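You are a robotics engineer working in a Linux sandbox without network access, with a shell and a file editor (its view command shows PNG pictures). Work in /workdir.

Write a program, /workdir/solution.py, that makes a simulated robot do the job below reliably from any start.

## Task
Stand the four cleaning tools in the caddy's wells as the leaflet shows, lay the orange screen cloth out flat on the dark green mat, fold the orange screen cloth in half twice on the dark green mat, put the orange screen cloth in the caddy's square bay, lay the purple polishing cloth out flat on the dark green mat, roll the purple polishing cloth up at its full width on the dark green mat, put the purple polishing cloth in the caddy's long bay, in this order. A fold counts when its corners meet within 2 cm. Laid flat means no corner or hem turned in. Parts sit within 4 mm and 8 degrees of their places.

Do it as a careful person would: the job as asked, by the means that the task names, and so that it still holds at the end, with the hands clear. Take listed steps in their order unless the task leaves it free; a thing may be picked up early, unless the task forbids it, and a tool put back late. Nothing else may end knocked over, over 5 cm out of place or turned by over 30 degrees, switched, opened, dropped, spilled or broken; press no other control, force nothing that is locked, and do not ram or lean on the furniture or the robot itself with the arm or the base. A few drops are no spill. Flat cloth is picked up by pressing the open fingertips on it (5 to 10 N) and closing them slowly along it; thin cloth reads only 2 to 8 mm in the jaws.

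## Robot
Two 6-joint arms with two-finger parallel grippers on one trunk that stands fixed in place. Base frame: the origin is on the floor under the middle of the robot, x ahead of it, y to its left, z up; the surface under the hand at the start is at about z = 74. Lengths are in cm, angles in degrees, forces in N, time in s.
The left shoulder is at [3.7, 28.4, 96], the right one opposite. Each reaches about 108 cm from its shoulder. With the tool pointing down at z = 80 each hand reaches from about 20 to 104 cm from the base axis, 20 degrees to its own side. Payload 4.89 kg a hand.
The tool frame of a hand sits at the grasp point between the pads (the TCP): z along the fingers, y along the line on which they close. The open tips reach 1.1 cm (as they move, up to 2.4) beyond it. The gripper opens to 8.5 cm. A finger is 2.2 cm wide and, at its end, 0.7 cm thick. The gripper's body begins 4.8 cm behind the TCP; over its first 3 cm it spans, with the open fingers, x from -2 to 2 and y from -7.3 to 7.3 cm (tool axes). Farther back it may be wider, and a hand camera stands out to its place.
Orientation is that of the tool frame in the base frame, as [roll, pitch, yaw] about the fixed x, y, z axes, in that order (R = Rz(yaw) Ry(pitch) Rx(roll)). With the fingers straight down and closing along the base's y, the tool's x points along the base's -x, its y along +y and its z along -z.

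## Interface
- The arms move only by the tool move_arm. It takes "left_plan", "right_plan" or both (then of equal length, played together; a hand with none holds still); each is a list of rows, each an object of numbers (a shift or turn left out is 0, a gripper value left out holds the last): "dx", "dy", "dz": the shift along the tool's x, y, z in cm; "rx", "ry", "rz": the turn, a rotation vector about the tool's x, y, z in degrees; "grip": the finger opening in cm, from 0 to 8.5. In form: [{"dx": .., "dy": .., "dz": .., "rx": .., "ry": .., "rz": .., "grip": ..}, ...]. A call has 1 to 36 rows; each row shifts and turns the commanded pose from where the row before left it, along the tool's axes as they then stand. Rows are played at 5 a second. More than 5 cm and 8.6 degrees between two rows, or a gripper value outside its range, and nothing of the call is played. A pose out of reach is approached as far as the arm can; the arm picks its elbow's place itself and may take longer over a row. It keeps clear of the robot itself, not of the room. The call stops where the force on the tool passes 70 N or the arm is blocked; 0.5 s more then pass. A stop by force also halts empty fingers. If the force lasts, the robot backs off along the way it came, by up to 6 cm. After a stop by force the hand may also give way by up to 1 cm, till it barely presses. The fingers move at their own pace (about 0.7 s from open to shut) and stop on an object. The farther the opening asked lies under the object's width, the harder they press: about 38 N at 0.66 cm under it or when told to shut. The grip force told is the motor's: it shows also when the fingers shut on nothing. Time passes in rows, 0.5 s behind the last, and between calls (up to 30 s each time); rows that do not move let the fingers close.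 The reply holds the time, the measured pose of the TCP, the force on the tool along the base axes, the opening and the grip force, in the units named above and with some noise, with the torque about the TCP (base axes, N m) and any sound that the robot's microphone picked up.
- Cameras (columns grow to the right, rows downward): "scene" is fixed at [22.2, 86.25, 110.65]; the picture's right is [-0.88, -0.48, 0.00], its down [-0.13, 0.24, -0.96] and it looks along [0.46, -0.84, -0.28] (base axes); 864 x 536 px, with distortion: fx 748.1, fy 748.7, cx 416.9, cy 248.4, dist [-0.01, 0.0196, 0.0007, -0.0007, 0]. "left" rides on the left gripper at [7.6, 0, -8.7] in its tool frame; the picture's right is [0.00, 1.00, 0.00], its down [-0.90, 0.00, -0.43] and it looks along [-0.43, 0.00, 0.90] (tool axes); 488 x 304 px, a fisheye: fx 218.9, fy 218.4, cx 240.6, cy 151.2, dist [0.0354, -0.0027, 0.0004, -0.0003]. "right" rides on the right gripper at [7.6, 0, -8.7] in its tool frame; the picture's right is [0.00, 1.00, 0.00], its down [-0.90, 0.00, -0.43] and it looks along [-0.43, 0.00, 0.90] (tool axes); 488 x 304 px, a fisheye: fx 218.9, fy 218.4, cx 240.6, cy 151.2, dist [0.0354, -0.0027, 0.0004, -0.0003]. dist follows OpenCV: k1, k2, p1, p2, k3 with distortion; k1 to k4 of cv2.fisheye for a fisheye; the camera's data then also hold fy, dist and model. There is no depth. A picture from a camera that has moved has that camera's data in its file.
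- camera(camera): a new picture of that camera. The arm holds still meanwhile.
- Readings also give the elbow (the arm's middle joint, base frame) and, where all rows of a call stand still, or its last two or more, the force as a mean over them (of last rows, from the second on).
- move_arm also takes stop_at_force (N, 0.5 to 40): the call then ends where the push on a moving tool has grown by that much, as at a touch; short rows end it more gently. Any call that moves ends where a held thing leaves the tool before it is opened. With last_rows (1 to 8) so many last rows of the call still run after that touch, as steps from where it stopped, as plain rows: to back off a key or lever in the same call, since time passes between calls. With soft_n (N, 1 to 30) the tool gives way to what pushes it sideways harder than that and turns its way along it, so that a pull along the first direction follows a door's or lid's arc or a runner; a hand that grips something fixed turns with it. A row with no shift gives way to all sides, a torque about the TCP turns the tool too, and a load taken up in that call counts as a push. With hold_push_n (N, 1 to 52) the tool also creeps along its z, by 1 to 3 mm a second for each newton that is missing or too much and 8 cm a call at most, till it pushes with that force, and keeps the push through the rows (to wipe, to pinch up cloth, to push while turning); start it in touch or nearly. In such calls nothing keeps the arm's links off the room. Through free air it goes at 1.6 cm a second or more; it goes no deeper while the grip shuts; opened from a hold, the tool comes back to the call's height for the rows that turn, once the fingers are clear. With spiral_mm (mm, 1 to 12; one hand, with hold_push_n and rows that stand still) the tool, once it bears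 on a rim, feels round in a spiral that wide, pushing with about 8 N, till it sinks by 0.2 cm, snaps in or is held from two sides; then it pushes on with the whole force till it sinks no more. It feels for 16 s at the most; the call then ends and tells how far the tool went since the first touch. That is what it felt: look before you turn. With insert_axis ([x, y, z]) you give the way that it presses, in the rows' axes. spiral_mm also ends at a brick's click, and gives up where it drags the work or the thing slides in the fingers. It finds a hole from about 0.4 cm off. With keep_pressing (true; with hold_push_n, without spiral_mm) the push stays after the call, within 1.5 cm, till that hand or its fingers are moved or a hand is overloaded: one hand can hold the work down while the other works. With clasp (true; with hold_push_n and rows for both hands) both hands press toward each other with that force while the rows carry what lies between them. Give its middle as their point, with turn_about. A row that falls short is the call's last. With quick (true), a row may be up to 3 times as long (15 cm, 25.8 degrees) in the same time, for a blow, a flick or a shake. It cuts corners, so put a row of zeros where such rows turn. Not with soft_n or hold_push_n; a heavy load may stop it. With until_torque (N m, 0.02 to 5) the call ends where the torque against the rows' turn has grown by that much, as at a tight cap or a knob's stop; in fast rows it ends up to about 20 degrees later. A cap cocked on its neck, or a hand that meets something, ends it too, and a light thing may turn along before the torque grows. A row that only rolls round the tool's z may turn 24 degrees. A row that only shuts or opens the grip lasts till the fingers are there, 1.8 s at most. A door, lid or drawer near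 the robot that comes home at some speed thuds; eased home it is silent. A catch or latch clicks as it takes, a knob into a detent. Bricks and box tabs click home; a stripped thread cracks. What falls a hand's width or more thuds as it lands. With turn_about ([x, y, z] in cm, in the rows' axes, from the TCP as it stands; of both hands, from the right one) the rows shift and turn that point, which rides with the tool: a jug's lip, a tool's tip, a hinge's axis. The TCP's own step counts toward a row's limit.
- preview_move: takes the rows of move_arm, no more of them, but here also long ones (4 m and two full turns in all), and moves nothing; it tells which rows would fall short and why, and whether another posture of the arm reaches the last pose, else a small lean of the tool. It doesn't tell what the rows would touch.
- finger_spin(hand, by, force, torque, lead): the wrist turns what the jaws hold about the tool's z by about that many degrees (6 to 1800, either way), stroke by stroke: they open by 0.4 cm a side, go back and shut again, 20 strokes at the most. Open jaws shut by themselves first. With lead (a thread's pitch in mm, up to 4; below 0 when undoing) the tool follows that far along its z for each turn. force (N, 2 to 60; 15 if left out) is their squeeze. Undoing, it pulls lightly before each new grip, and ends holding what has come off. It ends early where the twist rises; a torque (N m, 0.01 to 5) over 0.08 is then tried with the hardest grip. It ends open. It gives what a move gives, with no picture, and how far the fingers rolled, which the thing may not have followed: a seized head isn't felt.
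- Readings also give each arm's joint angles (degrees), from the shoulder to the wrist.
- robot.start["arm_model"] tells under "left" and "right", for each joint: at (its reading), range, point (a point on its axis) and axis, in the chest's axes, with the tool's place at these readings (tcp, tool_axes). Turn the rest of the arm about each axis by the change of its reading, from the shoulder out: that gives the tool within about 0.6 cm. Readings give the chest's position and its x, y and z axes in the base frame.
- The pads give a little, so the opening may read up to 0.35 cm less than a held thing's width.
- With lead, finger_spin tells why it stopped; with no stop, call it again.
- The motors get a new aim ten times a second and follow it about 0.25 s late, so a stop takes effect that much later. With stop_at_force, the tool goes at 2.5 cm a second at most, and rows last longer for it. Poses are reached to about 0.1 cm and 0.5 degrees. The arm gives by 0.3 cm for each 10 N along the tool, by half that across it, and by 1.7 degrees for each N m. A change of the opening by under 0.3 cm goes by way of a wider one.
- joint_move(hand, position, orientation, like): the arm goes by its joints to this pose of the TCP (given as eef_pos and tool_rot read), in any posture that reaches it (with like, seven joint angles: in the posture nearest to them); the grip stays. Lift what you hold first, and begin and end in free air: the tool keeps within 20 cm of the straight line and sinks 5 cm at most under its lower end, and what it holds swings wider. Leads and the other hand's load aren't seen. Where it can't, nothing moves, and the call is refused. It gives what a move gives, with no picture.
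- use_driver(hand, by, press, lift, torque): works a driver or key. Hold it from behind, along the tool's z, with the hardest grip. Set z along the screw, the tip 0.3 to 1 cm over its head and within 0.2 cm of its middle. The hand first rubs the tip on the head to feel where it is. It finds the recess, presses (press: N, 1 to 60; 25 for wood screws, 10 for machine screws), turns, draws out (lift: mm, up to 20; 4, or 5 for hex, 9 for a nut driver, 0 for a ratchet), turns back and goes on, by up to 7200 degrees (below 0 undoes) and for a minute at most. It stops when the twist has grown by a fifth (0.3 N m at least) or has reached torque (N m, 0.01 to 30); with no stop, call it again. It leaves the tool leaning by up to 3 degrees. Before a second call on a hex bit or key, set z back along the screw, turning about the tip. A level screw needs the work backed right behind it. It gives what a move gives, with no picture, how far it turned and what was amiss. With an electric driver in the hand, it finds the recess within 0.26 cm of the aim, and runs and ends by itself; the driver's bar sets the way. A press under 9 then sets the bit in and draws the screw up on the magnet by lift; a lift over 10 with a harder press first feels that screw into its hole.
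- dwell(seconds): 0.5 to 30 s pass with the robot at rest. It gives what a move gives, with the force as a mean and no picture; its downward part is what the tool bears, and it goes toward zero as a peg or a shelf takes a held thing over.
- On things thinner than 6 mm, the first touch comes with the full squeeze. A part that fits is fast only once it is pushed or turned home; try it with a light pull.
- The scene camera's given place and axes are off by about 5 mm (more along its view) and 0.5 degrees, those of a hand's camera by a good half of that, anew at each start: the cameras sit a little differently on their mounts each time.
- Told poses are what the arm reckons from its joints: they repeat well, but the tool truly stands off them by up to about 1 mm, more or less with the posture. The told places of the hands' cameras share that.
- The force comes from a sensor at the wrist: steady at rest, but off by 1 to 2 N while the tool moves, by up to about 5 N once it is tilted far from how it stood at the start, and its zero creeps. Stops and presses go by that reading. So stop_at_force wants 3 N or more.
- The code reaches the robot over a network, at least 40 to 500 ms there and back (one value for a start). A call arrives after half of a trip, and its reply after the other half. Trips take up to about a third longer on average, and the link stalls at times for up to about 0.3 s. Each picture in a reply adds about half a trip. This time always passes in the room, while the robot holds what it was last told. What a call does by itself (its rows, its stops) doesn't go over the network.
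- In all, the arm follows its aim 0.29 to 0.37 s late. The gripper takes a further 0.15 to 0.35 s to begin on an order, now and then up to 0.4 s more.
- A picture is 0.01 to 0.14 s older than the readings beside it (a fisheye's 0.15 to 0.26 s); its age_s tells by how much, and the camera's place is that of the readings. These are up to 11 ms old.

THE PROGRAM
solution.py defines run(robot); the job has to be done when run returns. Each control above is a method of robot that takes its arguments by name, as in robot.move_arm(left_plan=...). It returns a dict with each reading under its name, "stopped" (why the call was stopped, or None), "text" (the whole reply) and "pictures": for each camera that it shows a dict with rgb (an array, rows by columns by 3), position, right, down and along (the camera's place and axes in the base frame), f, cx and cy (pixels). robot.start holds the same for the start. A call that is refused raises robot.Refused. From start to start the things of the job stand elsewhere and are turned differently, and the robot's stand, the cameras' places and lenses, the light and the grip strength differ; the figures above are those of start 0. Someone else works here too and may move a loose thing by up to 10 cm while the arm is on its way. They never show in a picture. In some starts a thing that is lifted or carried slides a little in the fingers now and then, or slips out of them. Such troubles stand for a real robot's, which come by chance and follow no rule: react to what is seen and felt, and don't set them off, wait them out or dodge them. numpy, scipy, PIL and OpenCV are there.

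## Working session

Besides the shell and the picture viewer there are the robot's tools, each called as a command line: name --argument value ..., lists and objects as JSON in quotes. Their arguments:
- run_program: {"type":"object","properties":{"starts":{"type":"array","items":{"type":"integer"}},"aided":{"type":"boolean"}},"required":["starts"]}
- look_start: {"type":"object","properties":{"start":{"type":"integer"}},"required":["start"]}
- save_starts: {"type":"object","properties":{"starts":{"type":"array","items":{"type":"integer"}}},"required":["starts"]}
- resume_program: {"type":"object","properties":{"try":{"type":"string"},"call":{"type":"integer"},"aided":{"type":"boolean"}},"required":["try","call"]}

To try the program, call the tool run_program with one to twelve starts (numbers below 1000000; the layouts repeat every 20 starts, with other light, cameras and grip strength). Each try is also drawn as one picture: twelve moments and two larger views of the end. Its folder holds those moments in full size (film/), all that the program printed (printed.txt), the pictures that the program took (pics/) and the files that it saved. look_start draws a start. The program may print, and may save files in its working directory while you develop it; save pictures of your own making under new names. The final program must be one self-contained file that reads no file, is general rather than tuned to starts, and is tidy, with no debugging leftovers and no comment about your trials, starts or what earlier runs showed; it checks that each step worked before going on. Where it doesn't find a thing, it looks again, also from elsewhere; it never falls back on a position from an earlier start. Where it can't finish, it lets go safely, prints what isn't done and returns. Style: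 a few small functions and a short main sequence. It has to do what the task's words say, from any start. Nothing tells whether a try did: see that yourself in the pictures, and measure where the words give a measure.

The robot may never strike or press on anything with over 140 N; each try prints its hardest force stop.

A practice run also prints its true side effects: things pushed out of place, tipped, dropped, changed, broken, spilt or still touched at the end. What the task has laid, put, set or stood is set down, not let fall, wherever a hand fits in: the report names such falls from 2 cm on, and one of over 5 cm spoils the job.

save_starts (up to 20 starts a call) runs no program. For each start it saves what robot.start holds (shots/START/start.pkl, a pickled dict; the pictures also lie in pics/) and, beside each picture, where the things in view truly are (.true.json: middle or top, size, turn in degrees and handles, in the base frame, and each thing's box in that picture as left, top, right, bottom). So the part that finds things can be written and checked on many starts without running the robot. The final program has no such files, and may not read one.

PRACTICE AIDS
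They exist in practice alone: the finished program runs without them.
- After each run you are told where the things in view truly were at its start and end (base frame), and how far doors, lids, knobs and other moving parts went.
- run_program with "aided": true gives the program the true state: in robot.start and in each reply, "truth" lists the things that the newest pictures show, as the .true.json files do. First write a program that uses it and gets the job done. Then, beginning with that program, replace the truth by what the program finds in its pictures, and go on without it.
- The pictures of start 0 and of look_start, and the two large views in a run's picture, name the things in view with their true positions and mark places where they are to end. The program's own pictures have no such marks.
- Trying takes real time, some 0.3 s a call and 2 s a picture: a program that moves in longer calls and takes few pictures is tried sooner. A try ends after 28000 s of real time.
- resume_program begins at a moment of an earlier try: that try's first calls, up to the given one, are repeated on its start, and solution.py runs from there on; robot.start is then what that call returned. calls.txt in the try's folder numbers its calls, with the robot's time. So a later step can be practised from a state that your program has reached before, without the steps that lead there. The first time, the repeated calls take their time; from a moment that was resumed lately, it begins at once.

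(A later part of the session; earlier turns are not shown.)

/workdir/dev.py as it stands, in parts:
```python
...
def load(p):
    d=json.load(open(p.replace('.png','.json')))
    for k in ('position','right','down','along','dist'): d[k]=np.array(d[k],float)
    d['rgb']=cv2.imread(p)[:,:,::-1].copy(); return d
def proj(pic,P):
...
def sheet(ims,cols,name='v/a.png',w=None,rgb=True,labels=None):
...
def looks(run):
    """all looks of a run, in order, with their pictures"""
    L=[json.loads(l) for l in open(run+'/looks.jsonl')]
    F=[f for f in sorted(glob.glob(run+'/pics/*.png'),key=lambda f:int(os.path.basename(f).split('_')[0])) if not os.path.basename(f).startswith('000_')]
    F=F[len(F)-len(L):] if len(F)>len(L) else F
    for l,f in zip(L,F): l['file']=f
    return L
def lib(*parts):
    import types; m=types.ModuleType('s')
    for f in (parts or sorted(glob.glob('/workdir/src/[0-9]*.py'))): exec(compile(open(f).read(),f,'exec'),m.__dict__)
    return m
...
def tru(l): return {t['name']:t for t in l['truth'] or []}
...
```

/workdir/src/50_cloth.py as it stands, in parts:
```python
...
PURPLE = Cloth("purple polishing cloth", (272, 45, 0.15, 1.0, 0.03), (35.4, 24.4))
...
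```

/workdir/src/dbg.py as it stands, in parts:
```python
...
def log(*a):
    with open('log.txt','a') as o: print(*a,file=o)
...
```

```bash
cd /workdir && python3 - <<'E'
from dev import *
L=looks('runs/061_start99')
ns=[25,26,27,30,31,32,33,35,37,39,43,45]
sheet([load(L[n]['file'])['rgb'] for n in ns],4,w=400,labels=ns)
for n in ns:
    T=tru(L[n]); print(n,round(L[n]['clock']),[(k.split()[-1],t['centre'],t.get('tilt')) for k,t in T.items() if k.split()[-1] in('tube','bottle','brush','caddy')])
E
sed -n 1,45p src/30_caddy.py; grep -n "" runs/061_start99/calls.txt | sed -n 78,100p | cut -c1-120
```

```text
25 115 [('caddy', [57.8, -54.0, 75.7], 0), ('tube', [63.9, -48.4, 78.6], 0), ('bottle', [71.2, -45.4, 80.6], 0), ('brush', [44.9, -32.8, 94.3], 1)]
26 119 [('caddy', [57.8, -54.0, 75.7], 0), ('tube', [63.9, -48.4, 78.6], 0), ('bottle', [71.2, -45.4, 80.6], 0), ('brush', [57.7, -53.9, 94.4], 1)]
27 127 [('caddy', [57.8, -54.0, 75.7], 0), ('tube', [63.9, -48.4, 78.6], 0), ('bottle', [71.2, -45.4, 80.6], 0), ('brush', [53.5, -60.1, 75.5], 88)]
30 141 [('caddy', [57.8, -54.0, 75.7], 0), ('tube', [63.9, -48.4, 78.6], 0), ('bottle', [71.2, -45.4, 80.6], 0), ('brush', [53.5, -60.1, 75.5], 88)]
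31 144 [('caddy', [57.8, -54.0, 75.7], 0), ('tube', [63.9, -48.4, 78.6], 0), ('bottle', [71.2, -45.4, 80.6], 0), ('brush', [53.5, -60.1, 75.5], 88)]
32 161 [('caddy', [56.4, -56.0, 75.7], 0), ('tube', [54.3, -47.1, 75.7], 90), ('bottle', [65.1, -51.9, 78.2], 103), ('brush', [52.0, -65.6, 75.5], 88)]
33 163 [('caddy', [56.4, -56.0, 75.7], 0), ('tube', [54.3, -47.1, 75.7], 90), ('bottle', [65.1, -51.9, 78.2], 103), ('brush', [52.0, -65.6, 75.5], 88)]
35 181 [('caddy', [56.4, -56.0, 75.7], 0), ('tube', [54.3, -47.1, 75.7], 90), ('bottle', [65.1, -51.9, 78.2], 103), ('brush', [52.0, -65.6, 75.5], 88)]
37 199 [('caddy', [56.4, -56.0, 75.7], 0), ('tube', [54.3, -47.1, 75.7], 90), ('bottle', [65.1, -51.9, 78.2], 103), ('brush', [52.0, -65.6, 75.5], 88)]
39 216 [('caddy', [56.4, -56.0, 75.7], 0), ('tube', [54.3, -47.1, 75.7], 90), ('bottle', [65.1, -51.9, 78.2], 103), ('brush', [52.0, -65.6, 75.5], 88)]
43 252 [('caddy', [56.4, -56.0, 75.7], 0), ('tube', [54.3, -47.1, 75.7], 90), ('bottle', [65.1, -51.9, 78.2], 103), ('brush', [52.0, -65.6, 75.5], 88)]
45 270 [('caddy', [56.4, -56.0, 75.7], 0), ('tube', [54.3, -47.1, 75.7], 90), ('bottle', [65.1, -51.9, 78.2], 103), ('brush', [52.0, -65.6, 75.5], 88)]
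# ---------------------------------------------------------------- finding the caddy and the tools

CADDY_SIZE = np.array([25.9, 30.7])         # over the middles of its rims
RIM, WELL_RIM, FLOOR = TABLE + 2.7, TABLE + 3.4, TABLE + 0.4
DIVIDERS = [((4.55, -14.5), (4.55, 14.5)), ((-12.2, 2.55), (3.8, 2.55))]
Bay = namedtuple("Bay", "middle size")
SQUARE_BAY, LONG_BAY = Bay((-4.2, -6.4), (17.2, 17.6)), Bay((8.75, 0.0), (8.1, 30.4))

# A tool's parts are turned shapes: a colour and (height, radius) pairs. It is held at the height hold.
Tool = namedtuple("Tool", "name colour parts hold width well")
TOOLS = [                                   # in the leaflet's order, with the wells that it shows
    Tool("swab tube", (218, 18, 0.3, 1.0, 0.2),
         [("white", [(0, 1.25), (7, 1.25)]), ("own", [(7, 1.32), (8.3, 1.32), (8.5, 1.15)])],
         7.3, 2.65, (-6.2, 5.4)),
    Tool("screen cleaner bottle", (179, 17, 0.35, 1.0, 0.18),
         [("own", [(0, 1.55), (0.4, 1.75), (3.6, 1.75)]), ("white", [(3.6, 1.77), (7.8, 1.77)]),
          ("own", [(7.8, 1.75), (8.3, 1.7), (9.2, 1.05), (9.5, 1.0)]), ("white", [(9.5, 1.1), (12.4, 1.1)])],
         8.3, 3.5, (-10.0, 12.4)),
    Tool("keyboard brush", (47, 6, 0.6, 1.0, 0.25),
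         [("own", [(0, 0.8), (0.3, 0.87), (7.2, 0.87)]), ("metal", [(7.2, 0.87), (8.7, 0.87)]),
          ("dark", [(8.7, 0.9), (11.4, 1.18), (12.1, 0.8)])],
         10.8, 2.3, (2.0, 5.4)),
    Tool("air blower", (10, 7, 0.6, 1.0, 0.15),
         [("own", [(0, 1.5), (0.7, 1.9), (2, 2.2), (3.5, 2.28), (5, 2.15), (6.3, 1.85), (7.4, 1.35), (8, 0.8)]),
          ("dark", [(8, 0.62), (12.6, 0.3)])],
         8.2, 3.9, (-2.0, 11.8)),
]
Stance = namedtuple("Stance", "foot axis")


def climb(score, start, steps, rounds=6):
    """The arguments near start for which score is highest, and that score."""
    best, steps = np.array(start, float), np.array(steps, float)
    top = score(best)
    for _ in range(rounds):
        for _ in range(8):
            before = top
            for step in np.vstack([np.diag(steps), -np.diag(steps)]):
                value = score(best + step)
                if value > top:
                    best, top = best + step, value
            if top == before:
                break
        steps /= 2
    return best, top
78:78 107.5 s move_arm
79:79 110.1 s move_arm
80:80 112.2 s move_arm
81:81 114.2 s move_arm
82:82 115.3 s dwell
83:83 115.4 s camera
84:84 117.9 s move_arm
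85:85 118.9 s dwell
86:86 119.0 s camera
87:87 121.3 s move_arm
88:88 123.3 s move_arm
89:89 124.2 s move_arm
90:90 126.1 s move_arm
91:91 127.2 s dwell
92:92 127.2 s camera
93:93 130.1 s move_arm
94:94 131.2 s dwell
95:95 131.2 s camera
96:96 135.5 s move_arm
97:97 136.6 s dwell
98:98 136.6 s camera
99:99 139.7 s move_arm
100:100 140.7 s dwell
```

View /workdir/v/a.png

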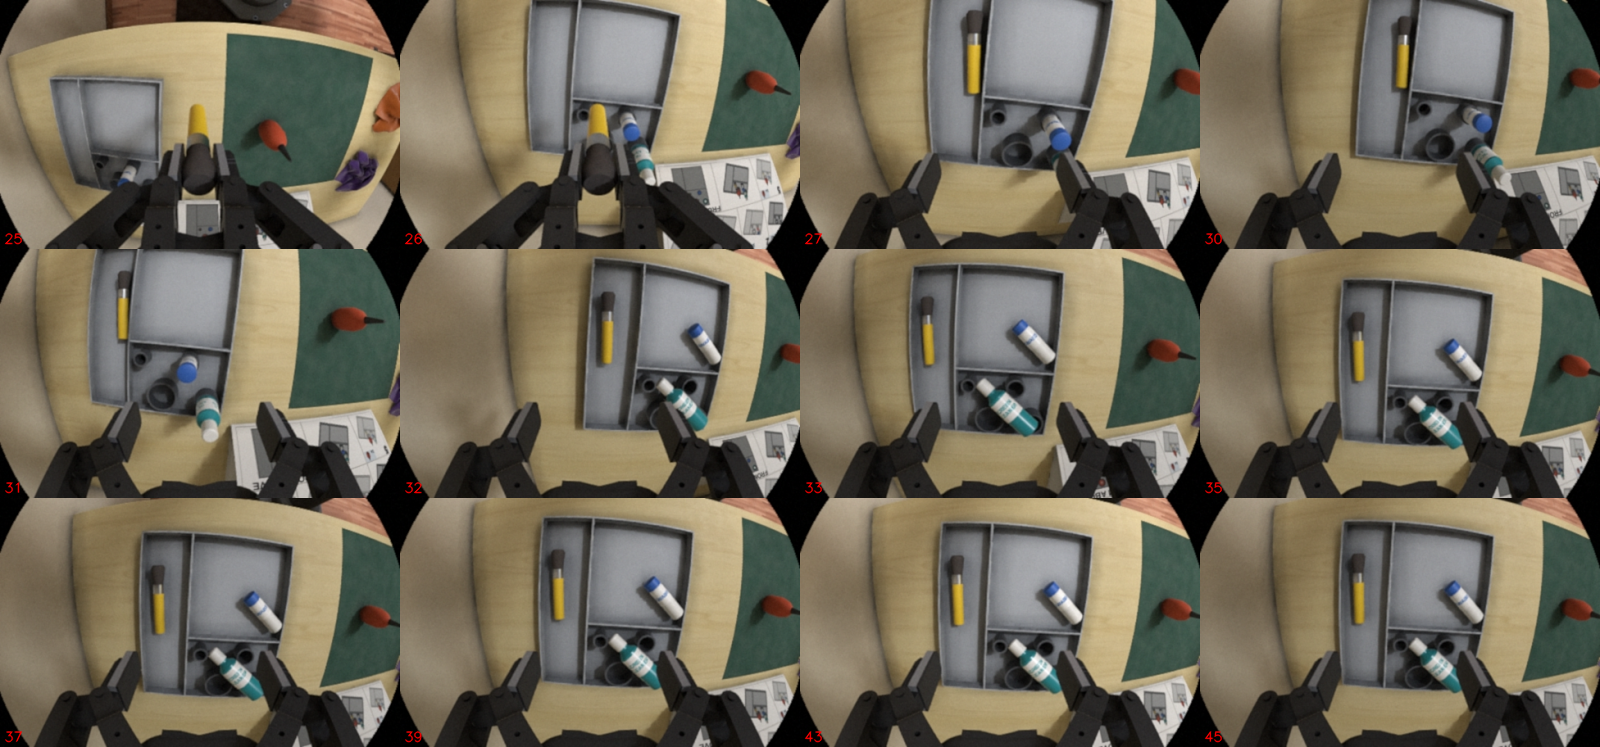

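```bash
cd /workdir && for s in 82 83 86 89 91 92 93 94 95 96 98; do grep -h -B1 "] FLAT" runs/061_start$s/log.txt | grep -v -e FLAT -e '^--' | sed "s/^\[[0-9]*s\/[0-9]* /$s /" | tr -s ' '; done | sort -k3,3 -s; python3 - <<'E'
import re
from dev import *
S=lib(); ims=[];lab=[]
for run in sorted(glob.glob('runs/061_*')):
    L=looks(run); T=open(run+'/log.txt').read()
    for m in re.finditer(r'p(\d+)\] ACT rolled (.*)',T):
        n=int(m[1])-1; t=tru(L[n])[S.PURPLE.name]; K=np.array(t['own_corners'])-[*t['centre'][:2],74]
        ends=re.findall(r'ends \[([\d.]+), ([\d.]+)\]',T[T.rfind('FLAT',0,m.start()):m.start()])
        print(run[-2:],n,m[2],'top',round(t['top_z']-74,1),'mid',round(t['centre'][2]-74,1),t['lies_open'],[round(max(map(float,e)),1) for e in ends])
        for l in (max((l for l in L[:n] if l['hand']=='scene'),key=lambda l:l['n']),min((l for l in L[n:] if l['hand']=='scene'),key=lambda l:l['n'])):
            p=load(l['file']); c=tru(l).get(S.PURPLE.name,t)['centre']; u,v=proj(p,c).astype(int); im=cv2.copyMakeBorder(p['rgb'],90,90,90,90,0)[v+10:v+170,u+30:u+150]
            ims.append(im); lab.append(run[-2:])
print(t)
sheet(ims[::2]+ims[1::2],13,w=120,labels=lab[::2]*2)
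E
```

```text
82 p83] orange [1.2] 0.98 0 T [25.3 23.8 25.2 26. ] top 1.3 open 0.96
82 p98] orange [0.6] 0.99 0 T [25.9 26.1 25.5 26.4] top 1.0 open 0.97
83 p54] orange [0.4] 1.01 0 T [26. 26.5 25.4 25.2] top 1.4 open 0.98
83 p75] orange [0.6] 1.0 0 T [25. 25.8 26.2 25.7] top 1.9 open 0.96
83 p92] orange [0.4] 1.02 0 T [25. 26.4 25.5 26.1] top 1.5 open 0.98
83 p97] orange [0.6] 0.99 0 T [24.4 26.5 25.2 26. ] top 1.4 open 0.95
83 p113] orange [0.6] 0.99 0 T [26. 25.6 25.6 25.2] top 1.5 open 0.95
83 p135] orange [0.6] 1.01 0 T [24.9 26.2 26.7 25.6] top 1.8 open 0.97
86 p50] orange [0.7] 1.01 0 T [26.4 25.5 26.6 26.3] top 1.1 open 0.99
86 p70] orange [0.5] 1.02 0 T [26. 26.7 26.7 26.3] top 1.2 open 0.99
86 p90] orange [0.9] 1.01 0 T [25.8 25. 25.4 25.8] top 0.9 open 0.98
89 p45] orange [0.9] 1.01 0 T [25.3 25.7 25.8 25.6] top 1.1 open 0.98
91 p48] orange [0.9] 1.02 0 T [24.4 26. 26. 25.3] top 2.0 open 0.99
91 p60] orange [1.2] 0.96 0 T [24.3 26.4 24.4 26.4] top 1.6 open 0.92
91 p65] orange [0.6] 1.0 0 T [25.3 25.7 25.5 26.5] top 1.5 open 0.99
92 p54] orange [0.5] 1.0 0 T [26.4 26.5 25.5 26.3] top 1.0 open 0.97
92 p63] orange [0.8] 1.0 0 T [26.5 25.4 26.5 26.6] top 0.9 open 0.98
93 p45] orange [0.7] 0.99 0 T [24.6 25.9 26.7 26.2] top 1.7 open 0.97
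94 p50] orange [0.8] 0.99 0 T [26.5 25.3 25.1 26. ] top 1.4 open 0.98
95 p48] orange [0.7] 0.97 0 T [26. 26.4 26.8 25.3] top 1.2 open 0.96
95 p71] orange [0.9] 0.98 0 T [24.7 26.1 26. 25.6] top 1.4 open 0.96
95 p81] orange [0.9] 0.98 0 T [24.8 26. 25.4 25.9] top 1.3 open 0.95
95 p97] orange [0.8] 0.96 0 T [26.4 25.4 26.2 25.9] top 1.1 open 0.94
96 p45] orange [0.5] 1.01 0 T [26.4 25.7 26.2 26.6] top 0.9 open 1.0
96 p54] orange [0.7] 1.01 0 T [25.9 26.1 26.3 26.4] top 0.9 open 0.98
96 p95] orange [0.8] 0.99 0 T [24.7 25.6 25.4 25.4] top 2.0 open 0.95
96 p120] orange [0.9] 0.98 0 T [25.8 26.2 24.9 24.8] top 1.5 open 0.94
96 p138] orange [0.9] 0.99 0 T [26.2 25.9 25.8 23.4] top 1.3 open 0.95
98 p61] orange [0.6] 1.0 0 T [26.1 26.1 25.9 26.3] top 1.3 open 0.99
98 p79] orange [0.8] 0.99 0 T [26.1 26.2 24.8 25.5] top 1.7 open 0.97
98 p95] orange [1.0] 0.97 0 T [26. 26.3 25.6 23.9] top 1.5 open 0.95
98 p133] orange [0.8] 0.99 0 T [26.4 25.3 26.3 25.1] top 1.3 open 0.96
82 p115] purple [0.7] 0.98 0 T [35.7 23.3 34.5 23.3] top 1.5 open 0.98
83 p157] purple [0.6] 1.0 0 T [34.7 24.2 34.7 24.6] top 1.0 open 0.97
86 p110] purple [0.4] 1.0 0 T [35.5 24.4 35.3 24.7] top 0.7 open 1.0
86 p162] purple [0.8] 1.01 0 T [35.3 24. 34.5 23.7] top 1.1 open 0.99
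89 p68] purple [0.7] 1.01 0 T [35.4 24.7 35.5 24. ] top 1.0 open 0.98
91 p95] purple [0.6] 1.0 0 T [35. 23.3 34.4 24.5] top 1.8 open 0.97
92 p86] purple [0.6] 1.01 0 T [34.8 24. 35.5 24.5] top 1.6 open 0.99
93 p77] purple [0.6] 1.0 0 T [33.5 24.5 35.6 24.6] top 1.4 open 1.0
94 p81] purple [0.4] 1.01 0 T [35. 24.7 35.3 23.7] top 1.5 open 1.0
94 p128] purple [0.8] 1.0 0 T [35. 24.4 34.5 24.2] top 1.2 open 0.97
95 p120] purple [0.7] 1.0 0 T [35.7 24.5 33.7 24.2] top 1.3 open 0.98
96 p161] purple [0.5] 1.0 0 T [34.9 24.4 35. 24.3] top 1.0 open 1.0
98 p152] purple [0.7] 1.0 0 T [35.4 24.6 35.6 23.6] top 1.3 open 0.99
82 142 [7.04, 25.77] top 3.3 mid 1.3 0.2 [30.8, 25.7, 20.1, 18.8, 13.4, 12.8, 13.5, 11.5, 7.0]
83 187 [7.34, 26.75] top 3.7 mid 1.3 0.21 [29.6, 23.9, 18.9, 18.1, 13.2, 12.2, 12.2, 10.7, 9.0, 7.7]
86 128 [6.39, 26.93] top 3.8 mid 1.4 0.18 [29.4, 24.7, 19.5, 15.4, 10.5, 6.4]
86 180 [7.01, 26.07] top 3.3 mid 1.2 0.2 [29.6, 23.7, 18.8, 15.3, 10.3, 7.4]
89 89 [7.25, 25.58] top 3.2 mid 1.2 0.2 [29.8, 23.7, 21.5, 17.7, 13.9, 8.5, 7.6]
91 119 [5.88, 26.22] top 3.6 mid 1.3 0.17 [29.6, 26.8, 23.8, 23.6, 21.8, 16.5, 11.5, 6.6]
92 117 [7.82, 26.7] top 4.1 mid 1.3 0.21 [29.9, 26.8, 21.9, 17.0, 11.3, 8.2, 8.5, 8.8, 11.6, 8.3]
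93 95 [7.16, 24.97] top 4.1 mid 1.3 0.19 [31.3, 26.7, 22.1, 18.8, 13.5, 7.9]
94 102 [8.07, 26.03] top 3.3 mid 1.2 0.22 [31.7, 23.6, 19.3, 18.7, 14.6, 10.2, 7.8]
94 149 [6.5, 26.48] top 4.2 mid 1.7 0.18 [29.2, 23.1, 17.5, 13.4, 10.2, 8.4, 7.4]
95 153 [5.93, 25.77] top 3.6 mid 1.5 0.18 [29.2, 25.6, 21.1, 17.6, 12.1, 10.5, 8.2, 9.2, 9.8, 9.9, 7.1]
96 194 [8.04, 25.54] top 2.8 mid 1.0 0.23 [29.7, 25.1, 21.5, 17.5, 13.2, 12.0, 10.6, 11.0, 11.0, 10.8, 8.5]
98 173 [6.49, 25.86] top 3.1 mid 1.2 0.19 [29.4, 23.4, 22.1, 17.3, 15.9, 10.2, 7.3]
{'name': 'purple polishing cloth', 'centre': [65.9, 1.2, 75.2], 'corners': [[69.7, -11.0, 74.8], [67.6, 13.3, 75.2], [62.3, 13.1, 74.6], [63.7, -11.0, 75.3]], 'top_z': 77.1, 'own_corners': [[66.0, -11.5, 74.1], [64.1, 11.5, 74.1], [64.9, 13.1, 76.2], [65.6, -9.6, 76.0]], 'lies_open': 0.19}
```

View /workdir/v/a.png

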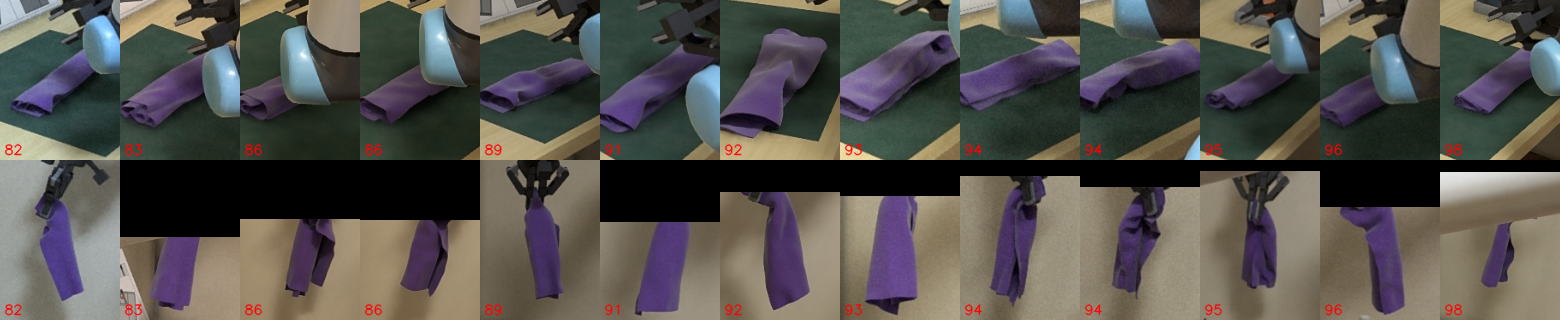

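```bash
cd /workdir && wc -l src/*.py && cat src/10_core.py src/20_view.py
```

```text
   166 src/10_core.py
   179 src/20_view.py
   216 src/30_caddy.py
   308 src/40_tools.py
   158 src/50_cloth.py
   354 src/60_flat.py
   268 src/70_fold.py
    49 src/80_main.py
    33 src/base0.py
    71 src/dbg.py
    12 src/main_f.py
     9 src/main_g.py
    21 src/main_p.py
    14 src/main_q.py
    16 src/main_r.py
     8 src/main_t.py
    16 src/state.py
  1898 total
"""Packs the cleaning caddy: four tools in their wells, one cloth folded, one rolled.

Lengths are in cm and angles in degrees, in the robot's base frame unless said otherwise.
"""
from collections import namedtuple
from itertools import permutations

import cv2
import numpy as np
from scipy import ndimage
from scipy.optimize import least_squares
from scipy.spatial.transform import Rotation

HANDS = ("left", "right")
SIDE = {"left": 1, "right": -1}
BASE = {"left": (6.0, 42.0), "right": (6.0, -42.0)}      # where each arm's first axis stands
TABLE = 74.0
TRAVEL = TABLE + 22          # a height of the TCP that clears all that stands on the table
TO_WALL = 76.0               # from the mat's middle to the wall on the right
ROOM = {"wall": -np.inf}     # that wall's y, once the mat is found
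OPEN = 8.5
UP = np.array([0.0, 0.0, 1.0])
PATIENCE = 4000              # seconds after which a cloth that will not lie flat is given up
CHANCE = np.random.default_rng(0)           # varies repeated tries


class Failed(Exception):
    """A step could not be done."""


# ---------------------------------------------------------------- geometry

def unit(v):
    return np.asarray(v, float) / (np.linalg.norm(v) + 1e-9)


def dist(a, b):
    return np.linalg.norm(np.subtract(a, b), axis=-1)


def heading(angle):
    return np.array([np.cos(np.radians(angle)), np.sin(np.radians(angle))])


def bearing(v):
    return np.degrees(np.arctan2(v[1], v[0]))


def wrap(angle, period=360):
    return (angle + period / 2) % period - period / 2


def turned(xy, angle):
    c, s = heading(angle)
    return np.asarray(xy, float) @ np.array([[c, s], [-s, c]])


def at(xy, z):
    """Points of the plane, lifted to the height z."""
    xy = np.asarray(xy, float)[..., :2]
    return np.concatenate([xy, np.broadcast_to(z, xy.shape[:-1])[..., None]], -1)


# ---------------------------------------------------------------- arms

DOWN = Rotation.from_euler("y", 180, degrees=True)
Pose = namedtuple("Pose", "pos rot grip", defaults=(None, None, None))


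def leaning(towards, angle):
    """The turn that tips what is upright towards a level direction."""
    return Rotation.from_rotvec(np.cross(UP, at(unit(towards), 0)) * angle, degrees=True)


def facing(yaw=0.0, lean=0.0):
    """Fingers down and camera looking along yaw, the wrist leaning that way by lean."""
    return leaning(heading(yaw), lean) * Rotation.from_euler("z", yaw, degrees=True) * DOWN


def lean_and_yaw(rot):
    q = (rot * DOWN.inv()).as_quat()
    yaw = wrap(2 * np.degrees(np.arctan2(q[2], q[3])))
    return np.append((rot * facing(yaw).inv()).as_rotvec(degrees=True), yaw)


class Rig:
    """The robot, moved by poses in the base frame."""

    def __init__(self, robot):
        self.robot, self.state, self.settled, self.caddy = robot, robot.start, False, None
        self.loose = np.zeros(2)            # the way in which the loose end of the cloth at hand lies
        self.mount = {hand: np.zeros(6) for hand in HANDS}
        self.asked = {hand: self.width(hand) if self.state[hand + "_grip_force"] < 5 else 0.0 for hand in HANDS}

    def pos(self, hand):
        return np.array(self.state[hand + "_eef_pos"], float)

    def rot(self, hand):
        return Rotation.from_euler("xyz", self.state[hand + "_tool_rot"], degrees=True)

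    def width(self, hand):
        return self.state[hand + "_grip_width"]

    def force(self, hand):
        return np.array(self.state.get(hand + "_mean force", self.state[hand + "_contact_force"]), float)

    def settle(self):
        if not self.settled:
            self.state, self.settled = self.robot.dwell(seconds=0.5), True

    def look(self, hand):
        self.settle()
        picture = self.robot.camera(camera=hand)["pictures"][hand]
        return View(picture, self.mount[hand], Pose(self.pos(hand), self.rot(hand), self.width(hand)))

    def rows(self, paths, speed):
        """Rows that take the hands through their poses in step; a wrist never turns round the back."""
        now = {h: (self.pos(h), lean_and_yaw(self.rot(h)), self.asked[h]) for h in paths}
        rows = {h: [] for h in paths}
        for poses in zip(*paths.values()):
            goal = {h: (now[h][0] if p.pos is None else np.asarray(p.pos, float),
                        now[h][1] if p.rot is None else lean_and_yaw(p.rot),
                        now[h][2] if p.grip is None else p.grip) for h, p in zip(paths, poses)}
            count = int(max(max(dist(now[h][0], goal[h][0]) * 5 / speed,
                                (dist(now[h][1][:3], goal[h][1][:3]) + abs(now[h][1][3] - goal[h][1][3])) / 8.5)
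                            for h in paths)) + 1
            for h in paths:
                places, angles, grips = (np.linspace(a, b, count + 1) for a, b in zip(now[h], goal[h]))
                rots = [Rotation.from_rotvec(a[:3], degrees=True) * facing(a[3]) for a in angles]
                for i in range(count):
                    back = rots[i].inv()
                    step = [*back.apply(places[i + 1] - places[i]), *(back * rots[i + 1]).as_rotvec(degrees=True),
                            np.clip(grips[i + 1], 0, OPEN)]
                    rows[h].append(dict(zip(("dx", "dy", "dz", "rx", "ry", "rz", "grip"), map(float, step))))
            now = goal
        return rows

    def play(self, rows, **options):
        """Plays rows for the named hands. Tells why it stopped, if it did."""
        for first in range(0, len(next(iter(rows.values()))), 36):
            part = {h: r[first:first + 36] for h, r in rows.items()}
            self.state = self.robot.move_arm(**{h + "_plan": r for h, r in part.items()}, **options)
            self.settled = False
            self.asked.update({h: row["grip"] for h in part for row in part[h] if "grip" in row})
            if self.state["stopped"]:
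                break
        return self.state["stopped"]

    def move(self, paths, speed=24.0, **options):
        """Takes each named hand through its pose or list of poses. Tells why it didn't get there, if it didn't."""
        paths = {h: [p] if isinstance(p, Pose) else p for h, p in paths.items()}
        stopped = self.play(self.rows(paths, speed), **options)
        short = not options and any(p[-1].pos is not None and dist(p[-1].pos, self.pos(h)) > 2 for h, p in paths.items())
        if short: log('   SHORT', self.state['clock'], [(p[-1].pos, self.pos(h)) for h, p in paths.items()])  #DEV
        return stopped or ("fell short" if short else None)

    def grip(self, hands, opening, rows, **options):
        """Brings the fingers of one hand, or of several, to an opening over so many rows."""
        hands = [hands] if hands in HANDS else hands
        return self.play({h: [{"grip": float(g)} for g in np.linspace(min(self.width(h), OPEN), opening, rows + 1)[1:]]
                          for h in hands}, **options)

    def still(self, hand, rows, **options):
        return self.play({hand: [{}] * rows}, **options)


# ---------------------------------------------------------------- pictures

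WOOD = np.array([200.0, 178.0, 122.0])      # pictures are balanced so that the table has this colour


def tip_reach(opening):
    """How far the fingertips reach beyond the TCP."""
    return np.interp(opening, [0, 2, 4, 6, 8.5], [2.4, 2.35, 2.15, 1.8, 1.1])


def sample(image, pixels):
    """The image's values at sub-pixel places; zero outside it."""
    pixels = np.asarray(pixels, np.float32)
    flat = pixels.reshape(-1, 2)
    padded = np.resize(flat, (len(flat) // 1024 + 1, 1024, 2))
    values = cv2.remap(image.astype(np.float32), padded, None, cv2.INTER_LINEAR)
    return values.reshape(-1, *image.shape[2:])[:len(flat)].reshape(pixels.shape[:-1] + image.shape[2:])


def grown(mask, radius):
    """The mask widened by so many pixels, or narrowed if that is negative."""
    disc = cv2.getStructuringElement(cv2.MORPH_ELLIPSE, (2 * int(abs(radius)) + 1,) * 2)
    return (cv2.dilate if radius > 0 else cv2.erode)(mask.astype(np.uint8), disc) > 0


def largest(mask):
    labels, count = ndimage.label(mask)
    return labels == 1 + np.argmax(np.bincount(labels.ravel())[1:]) if count else mask


class View:
    """A picture of a hand's camera; mount is the camera's shift and turn from its told place."""

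    def __init__(self, picture, mount, hand_pose):
        self.picture, self.hand_pose = picture, hand_pose
        self.centre = np.array([picture["cx"], picture["cy"]])
        self.focal = np.array([picture["f"], picture["fy"]])
        self.remount(mount)
        self.free = self.unhidden()
        self.balance(np.ones(3))
        wood = self.colour(45, 13, 0.2, 0.6, 0.3)
        if wood.sum() > 1500:
            self.balance(WOOD / np.median(self.rgb[wood], 0))

    def remount(self, mount):
        axes = np.array([self.picture[k] for k in ("right", "down", "along")], float)
        self.eye = np.array(self.picture["position"], float) + mount[:3] @ axes
        self.axes = Rotation.from_rotvec(mount[3:], degrees=True).as_matrix() @ axes

    def balance(self, gains):
        self.rgb = (self.picture["rgb"] * gains).astype(np.float32)
        hsv = cv2.cvtColor(cv2.GaussianBlur(self.rgb, (0, 0), 0.6) / 255, cv2.COLOR_RGB2HSV)
        self.hue, self.sat, self.val = cv2.split(hsv)

    def colour(self, hue, spread, min_sat, max_sat=1.0, min_val=0.06, max_val=9.0):
        return (self.free & (abs(wrap(self.hue - hue)) <= spread) & (self.sat >= min_sat) & (self.sat <= max_sat)
                & (self.val >= min_val) & (self.val <= max_val))

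    def unhidden(self):
        """Where the picture shows the room, not the gripper or the lens's rim."""
        pos, rot, opening = self.hand_pose
        gap, tip = opening / 2 - 0.1, tip_reach(opening) + 0.1
        hidden = np.zeros(self.picture["rgb"].shape[:2], np.uint8)
        finger = [(1.25, gap, tip), (1.25, gap + 1.5, tip), (1.25, gap, tip - 4), (1.25, gap + 1.9, tip - 4)]
        links = [(1.7, gap, tip - 3.8), (1.7, gap + 3.3, tip - 4.2), (2.1, 0.6, -7), (2.1, gap + 3.6, -8)]
        body = [(3.2, 0, -5.7), (3.2, 4, -5.7), (1, 0, -5.7), (1, 4, -5.7), (4, 0, -9), (4, 4, -9)]
        for part in (finger, links, body):
            for side in (1, -1):
                corners = np.vstack([np.multiply(part, (1, side, 1)), np.multiply(part, (-1, side, 1))])
                outline = cv2.convexHull(self.pixels(pos + rot.apply(corners)).astype(np.int32))
                cv2.fillConvexPoly(hidden, outline, 1)
        rows, columns = np.indices(hidden.shape)
        return (hidden == 0) & (np.hypot(columns - self.centre[0], rows - self.centre[1]) < 1.12 * self.focal[0])

    def bent(self, angle):
        return angle * np.polyval([*self.picture["dist"][3::-1], 1.0], angle * angle)

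    def pixels(self, points):
        q = (np.asarray(points, float) - self.eye) @ self.axes.T
        off = np.hypot(q[..., 0], q[..., 1]) + 1e-9
        return self.centre + self.focal * q[..., :2] * (self.bent(np.arctan2(off, q[..., 2])) / off)[..., None]

    def rays(self, pixels):
        q = (np.asarray(pixels, float) - self.centre) / self.focal
        off = np.linalg.norm(q, axis=-1) + 1e-9
        angles = np.linspace(0, 1.6, 400)
        angle = np.interp(off, self.bent(angles), angles)
        return at(q * (np.sin(angle) / off)[..., None], np.cos(angle)) @ self.axes

    def on_plane(self, pixels, z=TABLE):
        rays = self.rays(pixels)
        return self.eye[:2] + rays[..., :2] * ((z - self.eye[2]) / np.minimum(rays[..., 2], -0.05))[..., None]

    def patch(self, mask, z=TABLE):
        """The places, at the height z, of a mask's pixels."""
        return self.on_plane(np.argwhere(mask)[:, ::-1], z)

    def across(self, points, normals, reach):
        """Lines of pixels, four to a pixel, through level edges and along their normals."""
        middle = self.pixels(points)
        along = self.pixels(points + at(turned(normals, 90), 0) * 0.1) - middle
        out = turned(along, 90) / np.linalg.norm(along, axis=-1, keepdims=True)
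        out *= np.sign(np.sum(out * (self.pixels(points + at(normals, 0) * 0.1) - middle), -1, keepdims=True))
        return middle[:, None] + out[:, None] * np.linspace(-reach, reach, 8 * reach + 1)[:, None]


# ---------------------------------------------------------------- the mat and the cameras' mounts

Frame = namedtuple("Frame", "centre yaw")


def placed(frame, xy):
    return frame.centre + turned(xy, frame.yaw)


def within(frame, xy):
    return turned(np.asarray(xy)[..., :2] - frame.centre, -frame.yaw)


def green(view):
    return view.colour(145, 40, 0.17, 0.7, 0.08, 0.6)


def wooden(view):
    return view.colour(43, 10, 0.25, 0.6, 0.3)


def outline(size, step):
    """Points round a rectangle, with their outward normals."""
    points, normals = [], []
    for normal in np.array([(1, 0), (0, 1), (-1, 0), (0, -1)]):
        half = abs(normal[::-1] @ size) / 2 - 0.6
        for s in np.arange(-half, half, step):
            points.append(normal * size / 2 + normal[::-1] * s)
            normals.append(normal)
    return np.array(points), np.array(normals, float)


def spot_mat(view):
    """The mat's rough frame and size, or None if this view doesn't show all of it."""
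    points = view.patch(largest(grown(grown(green(view), -2), 2)))
    if len(points) < 3000:
        return None
    centre, size, yaw = cv2.minAreaRect(points.astype(np.float32))
    size = np.array(size if abs(wrap(yaw, 180)) < 45 else size[::-1])
    return (Frame(np.array(centre), wrap(yaw, 90)), size) if 35 < size.min() and size.max() < 42 else None


def mat_edge(view, mat, size):
    """Pixels on the border between mat and table."""
    points, normals = outline(size, 0.5)
    lines = view.across(at(placed(mat, points), TABLE), turned(normals, mat.yaw), 12)
    red = sample(view.rgb[..., 0], lines)
    dark, light = red[:, :12].mean(1, keepdims=True), red[:, -12:].mean(1, keepdims=True)
    share = np.clip(((light - red) / (light - dark + 1e-3) - 0.3) / 0.4, 0, 1).mean(1, keepdims=True)
    is_mat, is_wood = sample(green(view), lines), sample(wooden(view), lines)
    clean = (is_mat[:, :12].mean(1) > 0.8) & (is_wood[:, -12:].mean(1) > 0.8) & ((is_mat + is_wood).mean(1) > 0.8)
    return (lines[:, 0] + share * (lines[:, -1] - lines[:, 0]))[clean]


def calibrate(views, mat, size):
    """The mounts with which the mat's edges agree in the views of both hands, and the mat's frame and size."""
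    shots = [(k, view, mat_edge(view, mat, size + 0.8)) for k, hand in enumerate(HANDS) for view in views[hand]]

    def misses(p):
        mounts, glare, frame, extent = p[:12].reshape(2, 6), p[12:14], Frame(p[14:16], p[16]), p[17:]
        result = [0.2 * p[:14]]
        for k, view, edge in shots:
            view.remount(mounts[k])
            points = at(view.on_plane(edge), TABLE)
            pixel = dist(points, view.eye) / view.focal[0]
            result.append((abs(within(frame, points)) - extent / 2).max(1) + glare[k] * pixel)
        return np.concatenate(result)

    fit = least_squares(misses, [0] * 14 + [*mat.centre, mat.yaw, *size], loss="soft_l1", f_scale=0.05).x
    misses(fit)
    return dict(zip(HANDS, fit[:12].reshape(2, 6))), Frame(fit[14:16], fit[16]), fit[17:]
```

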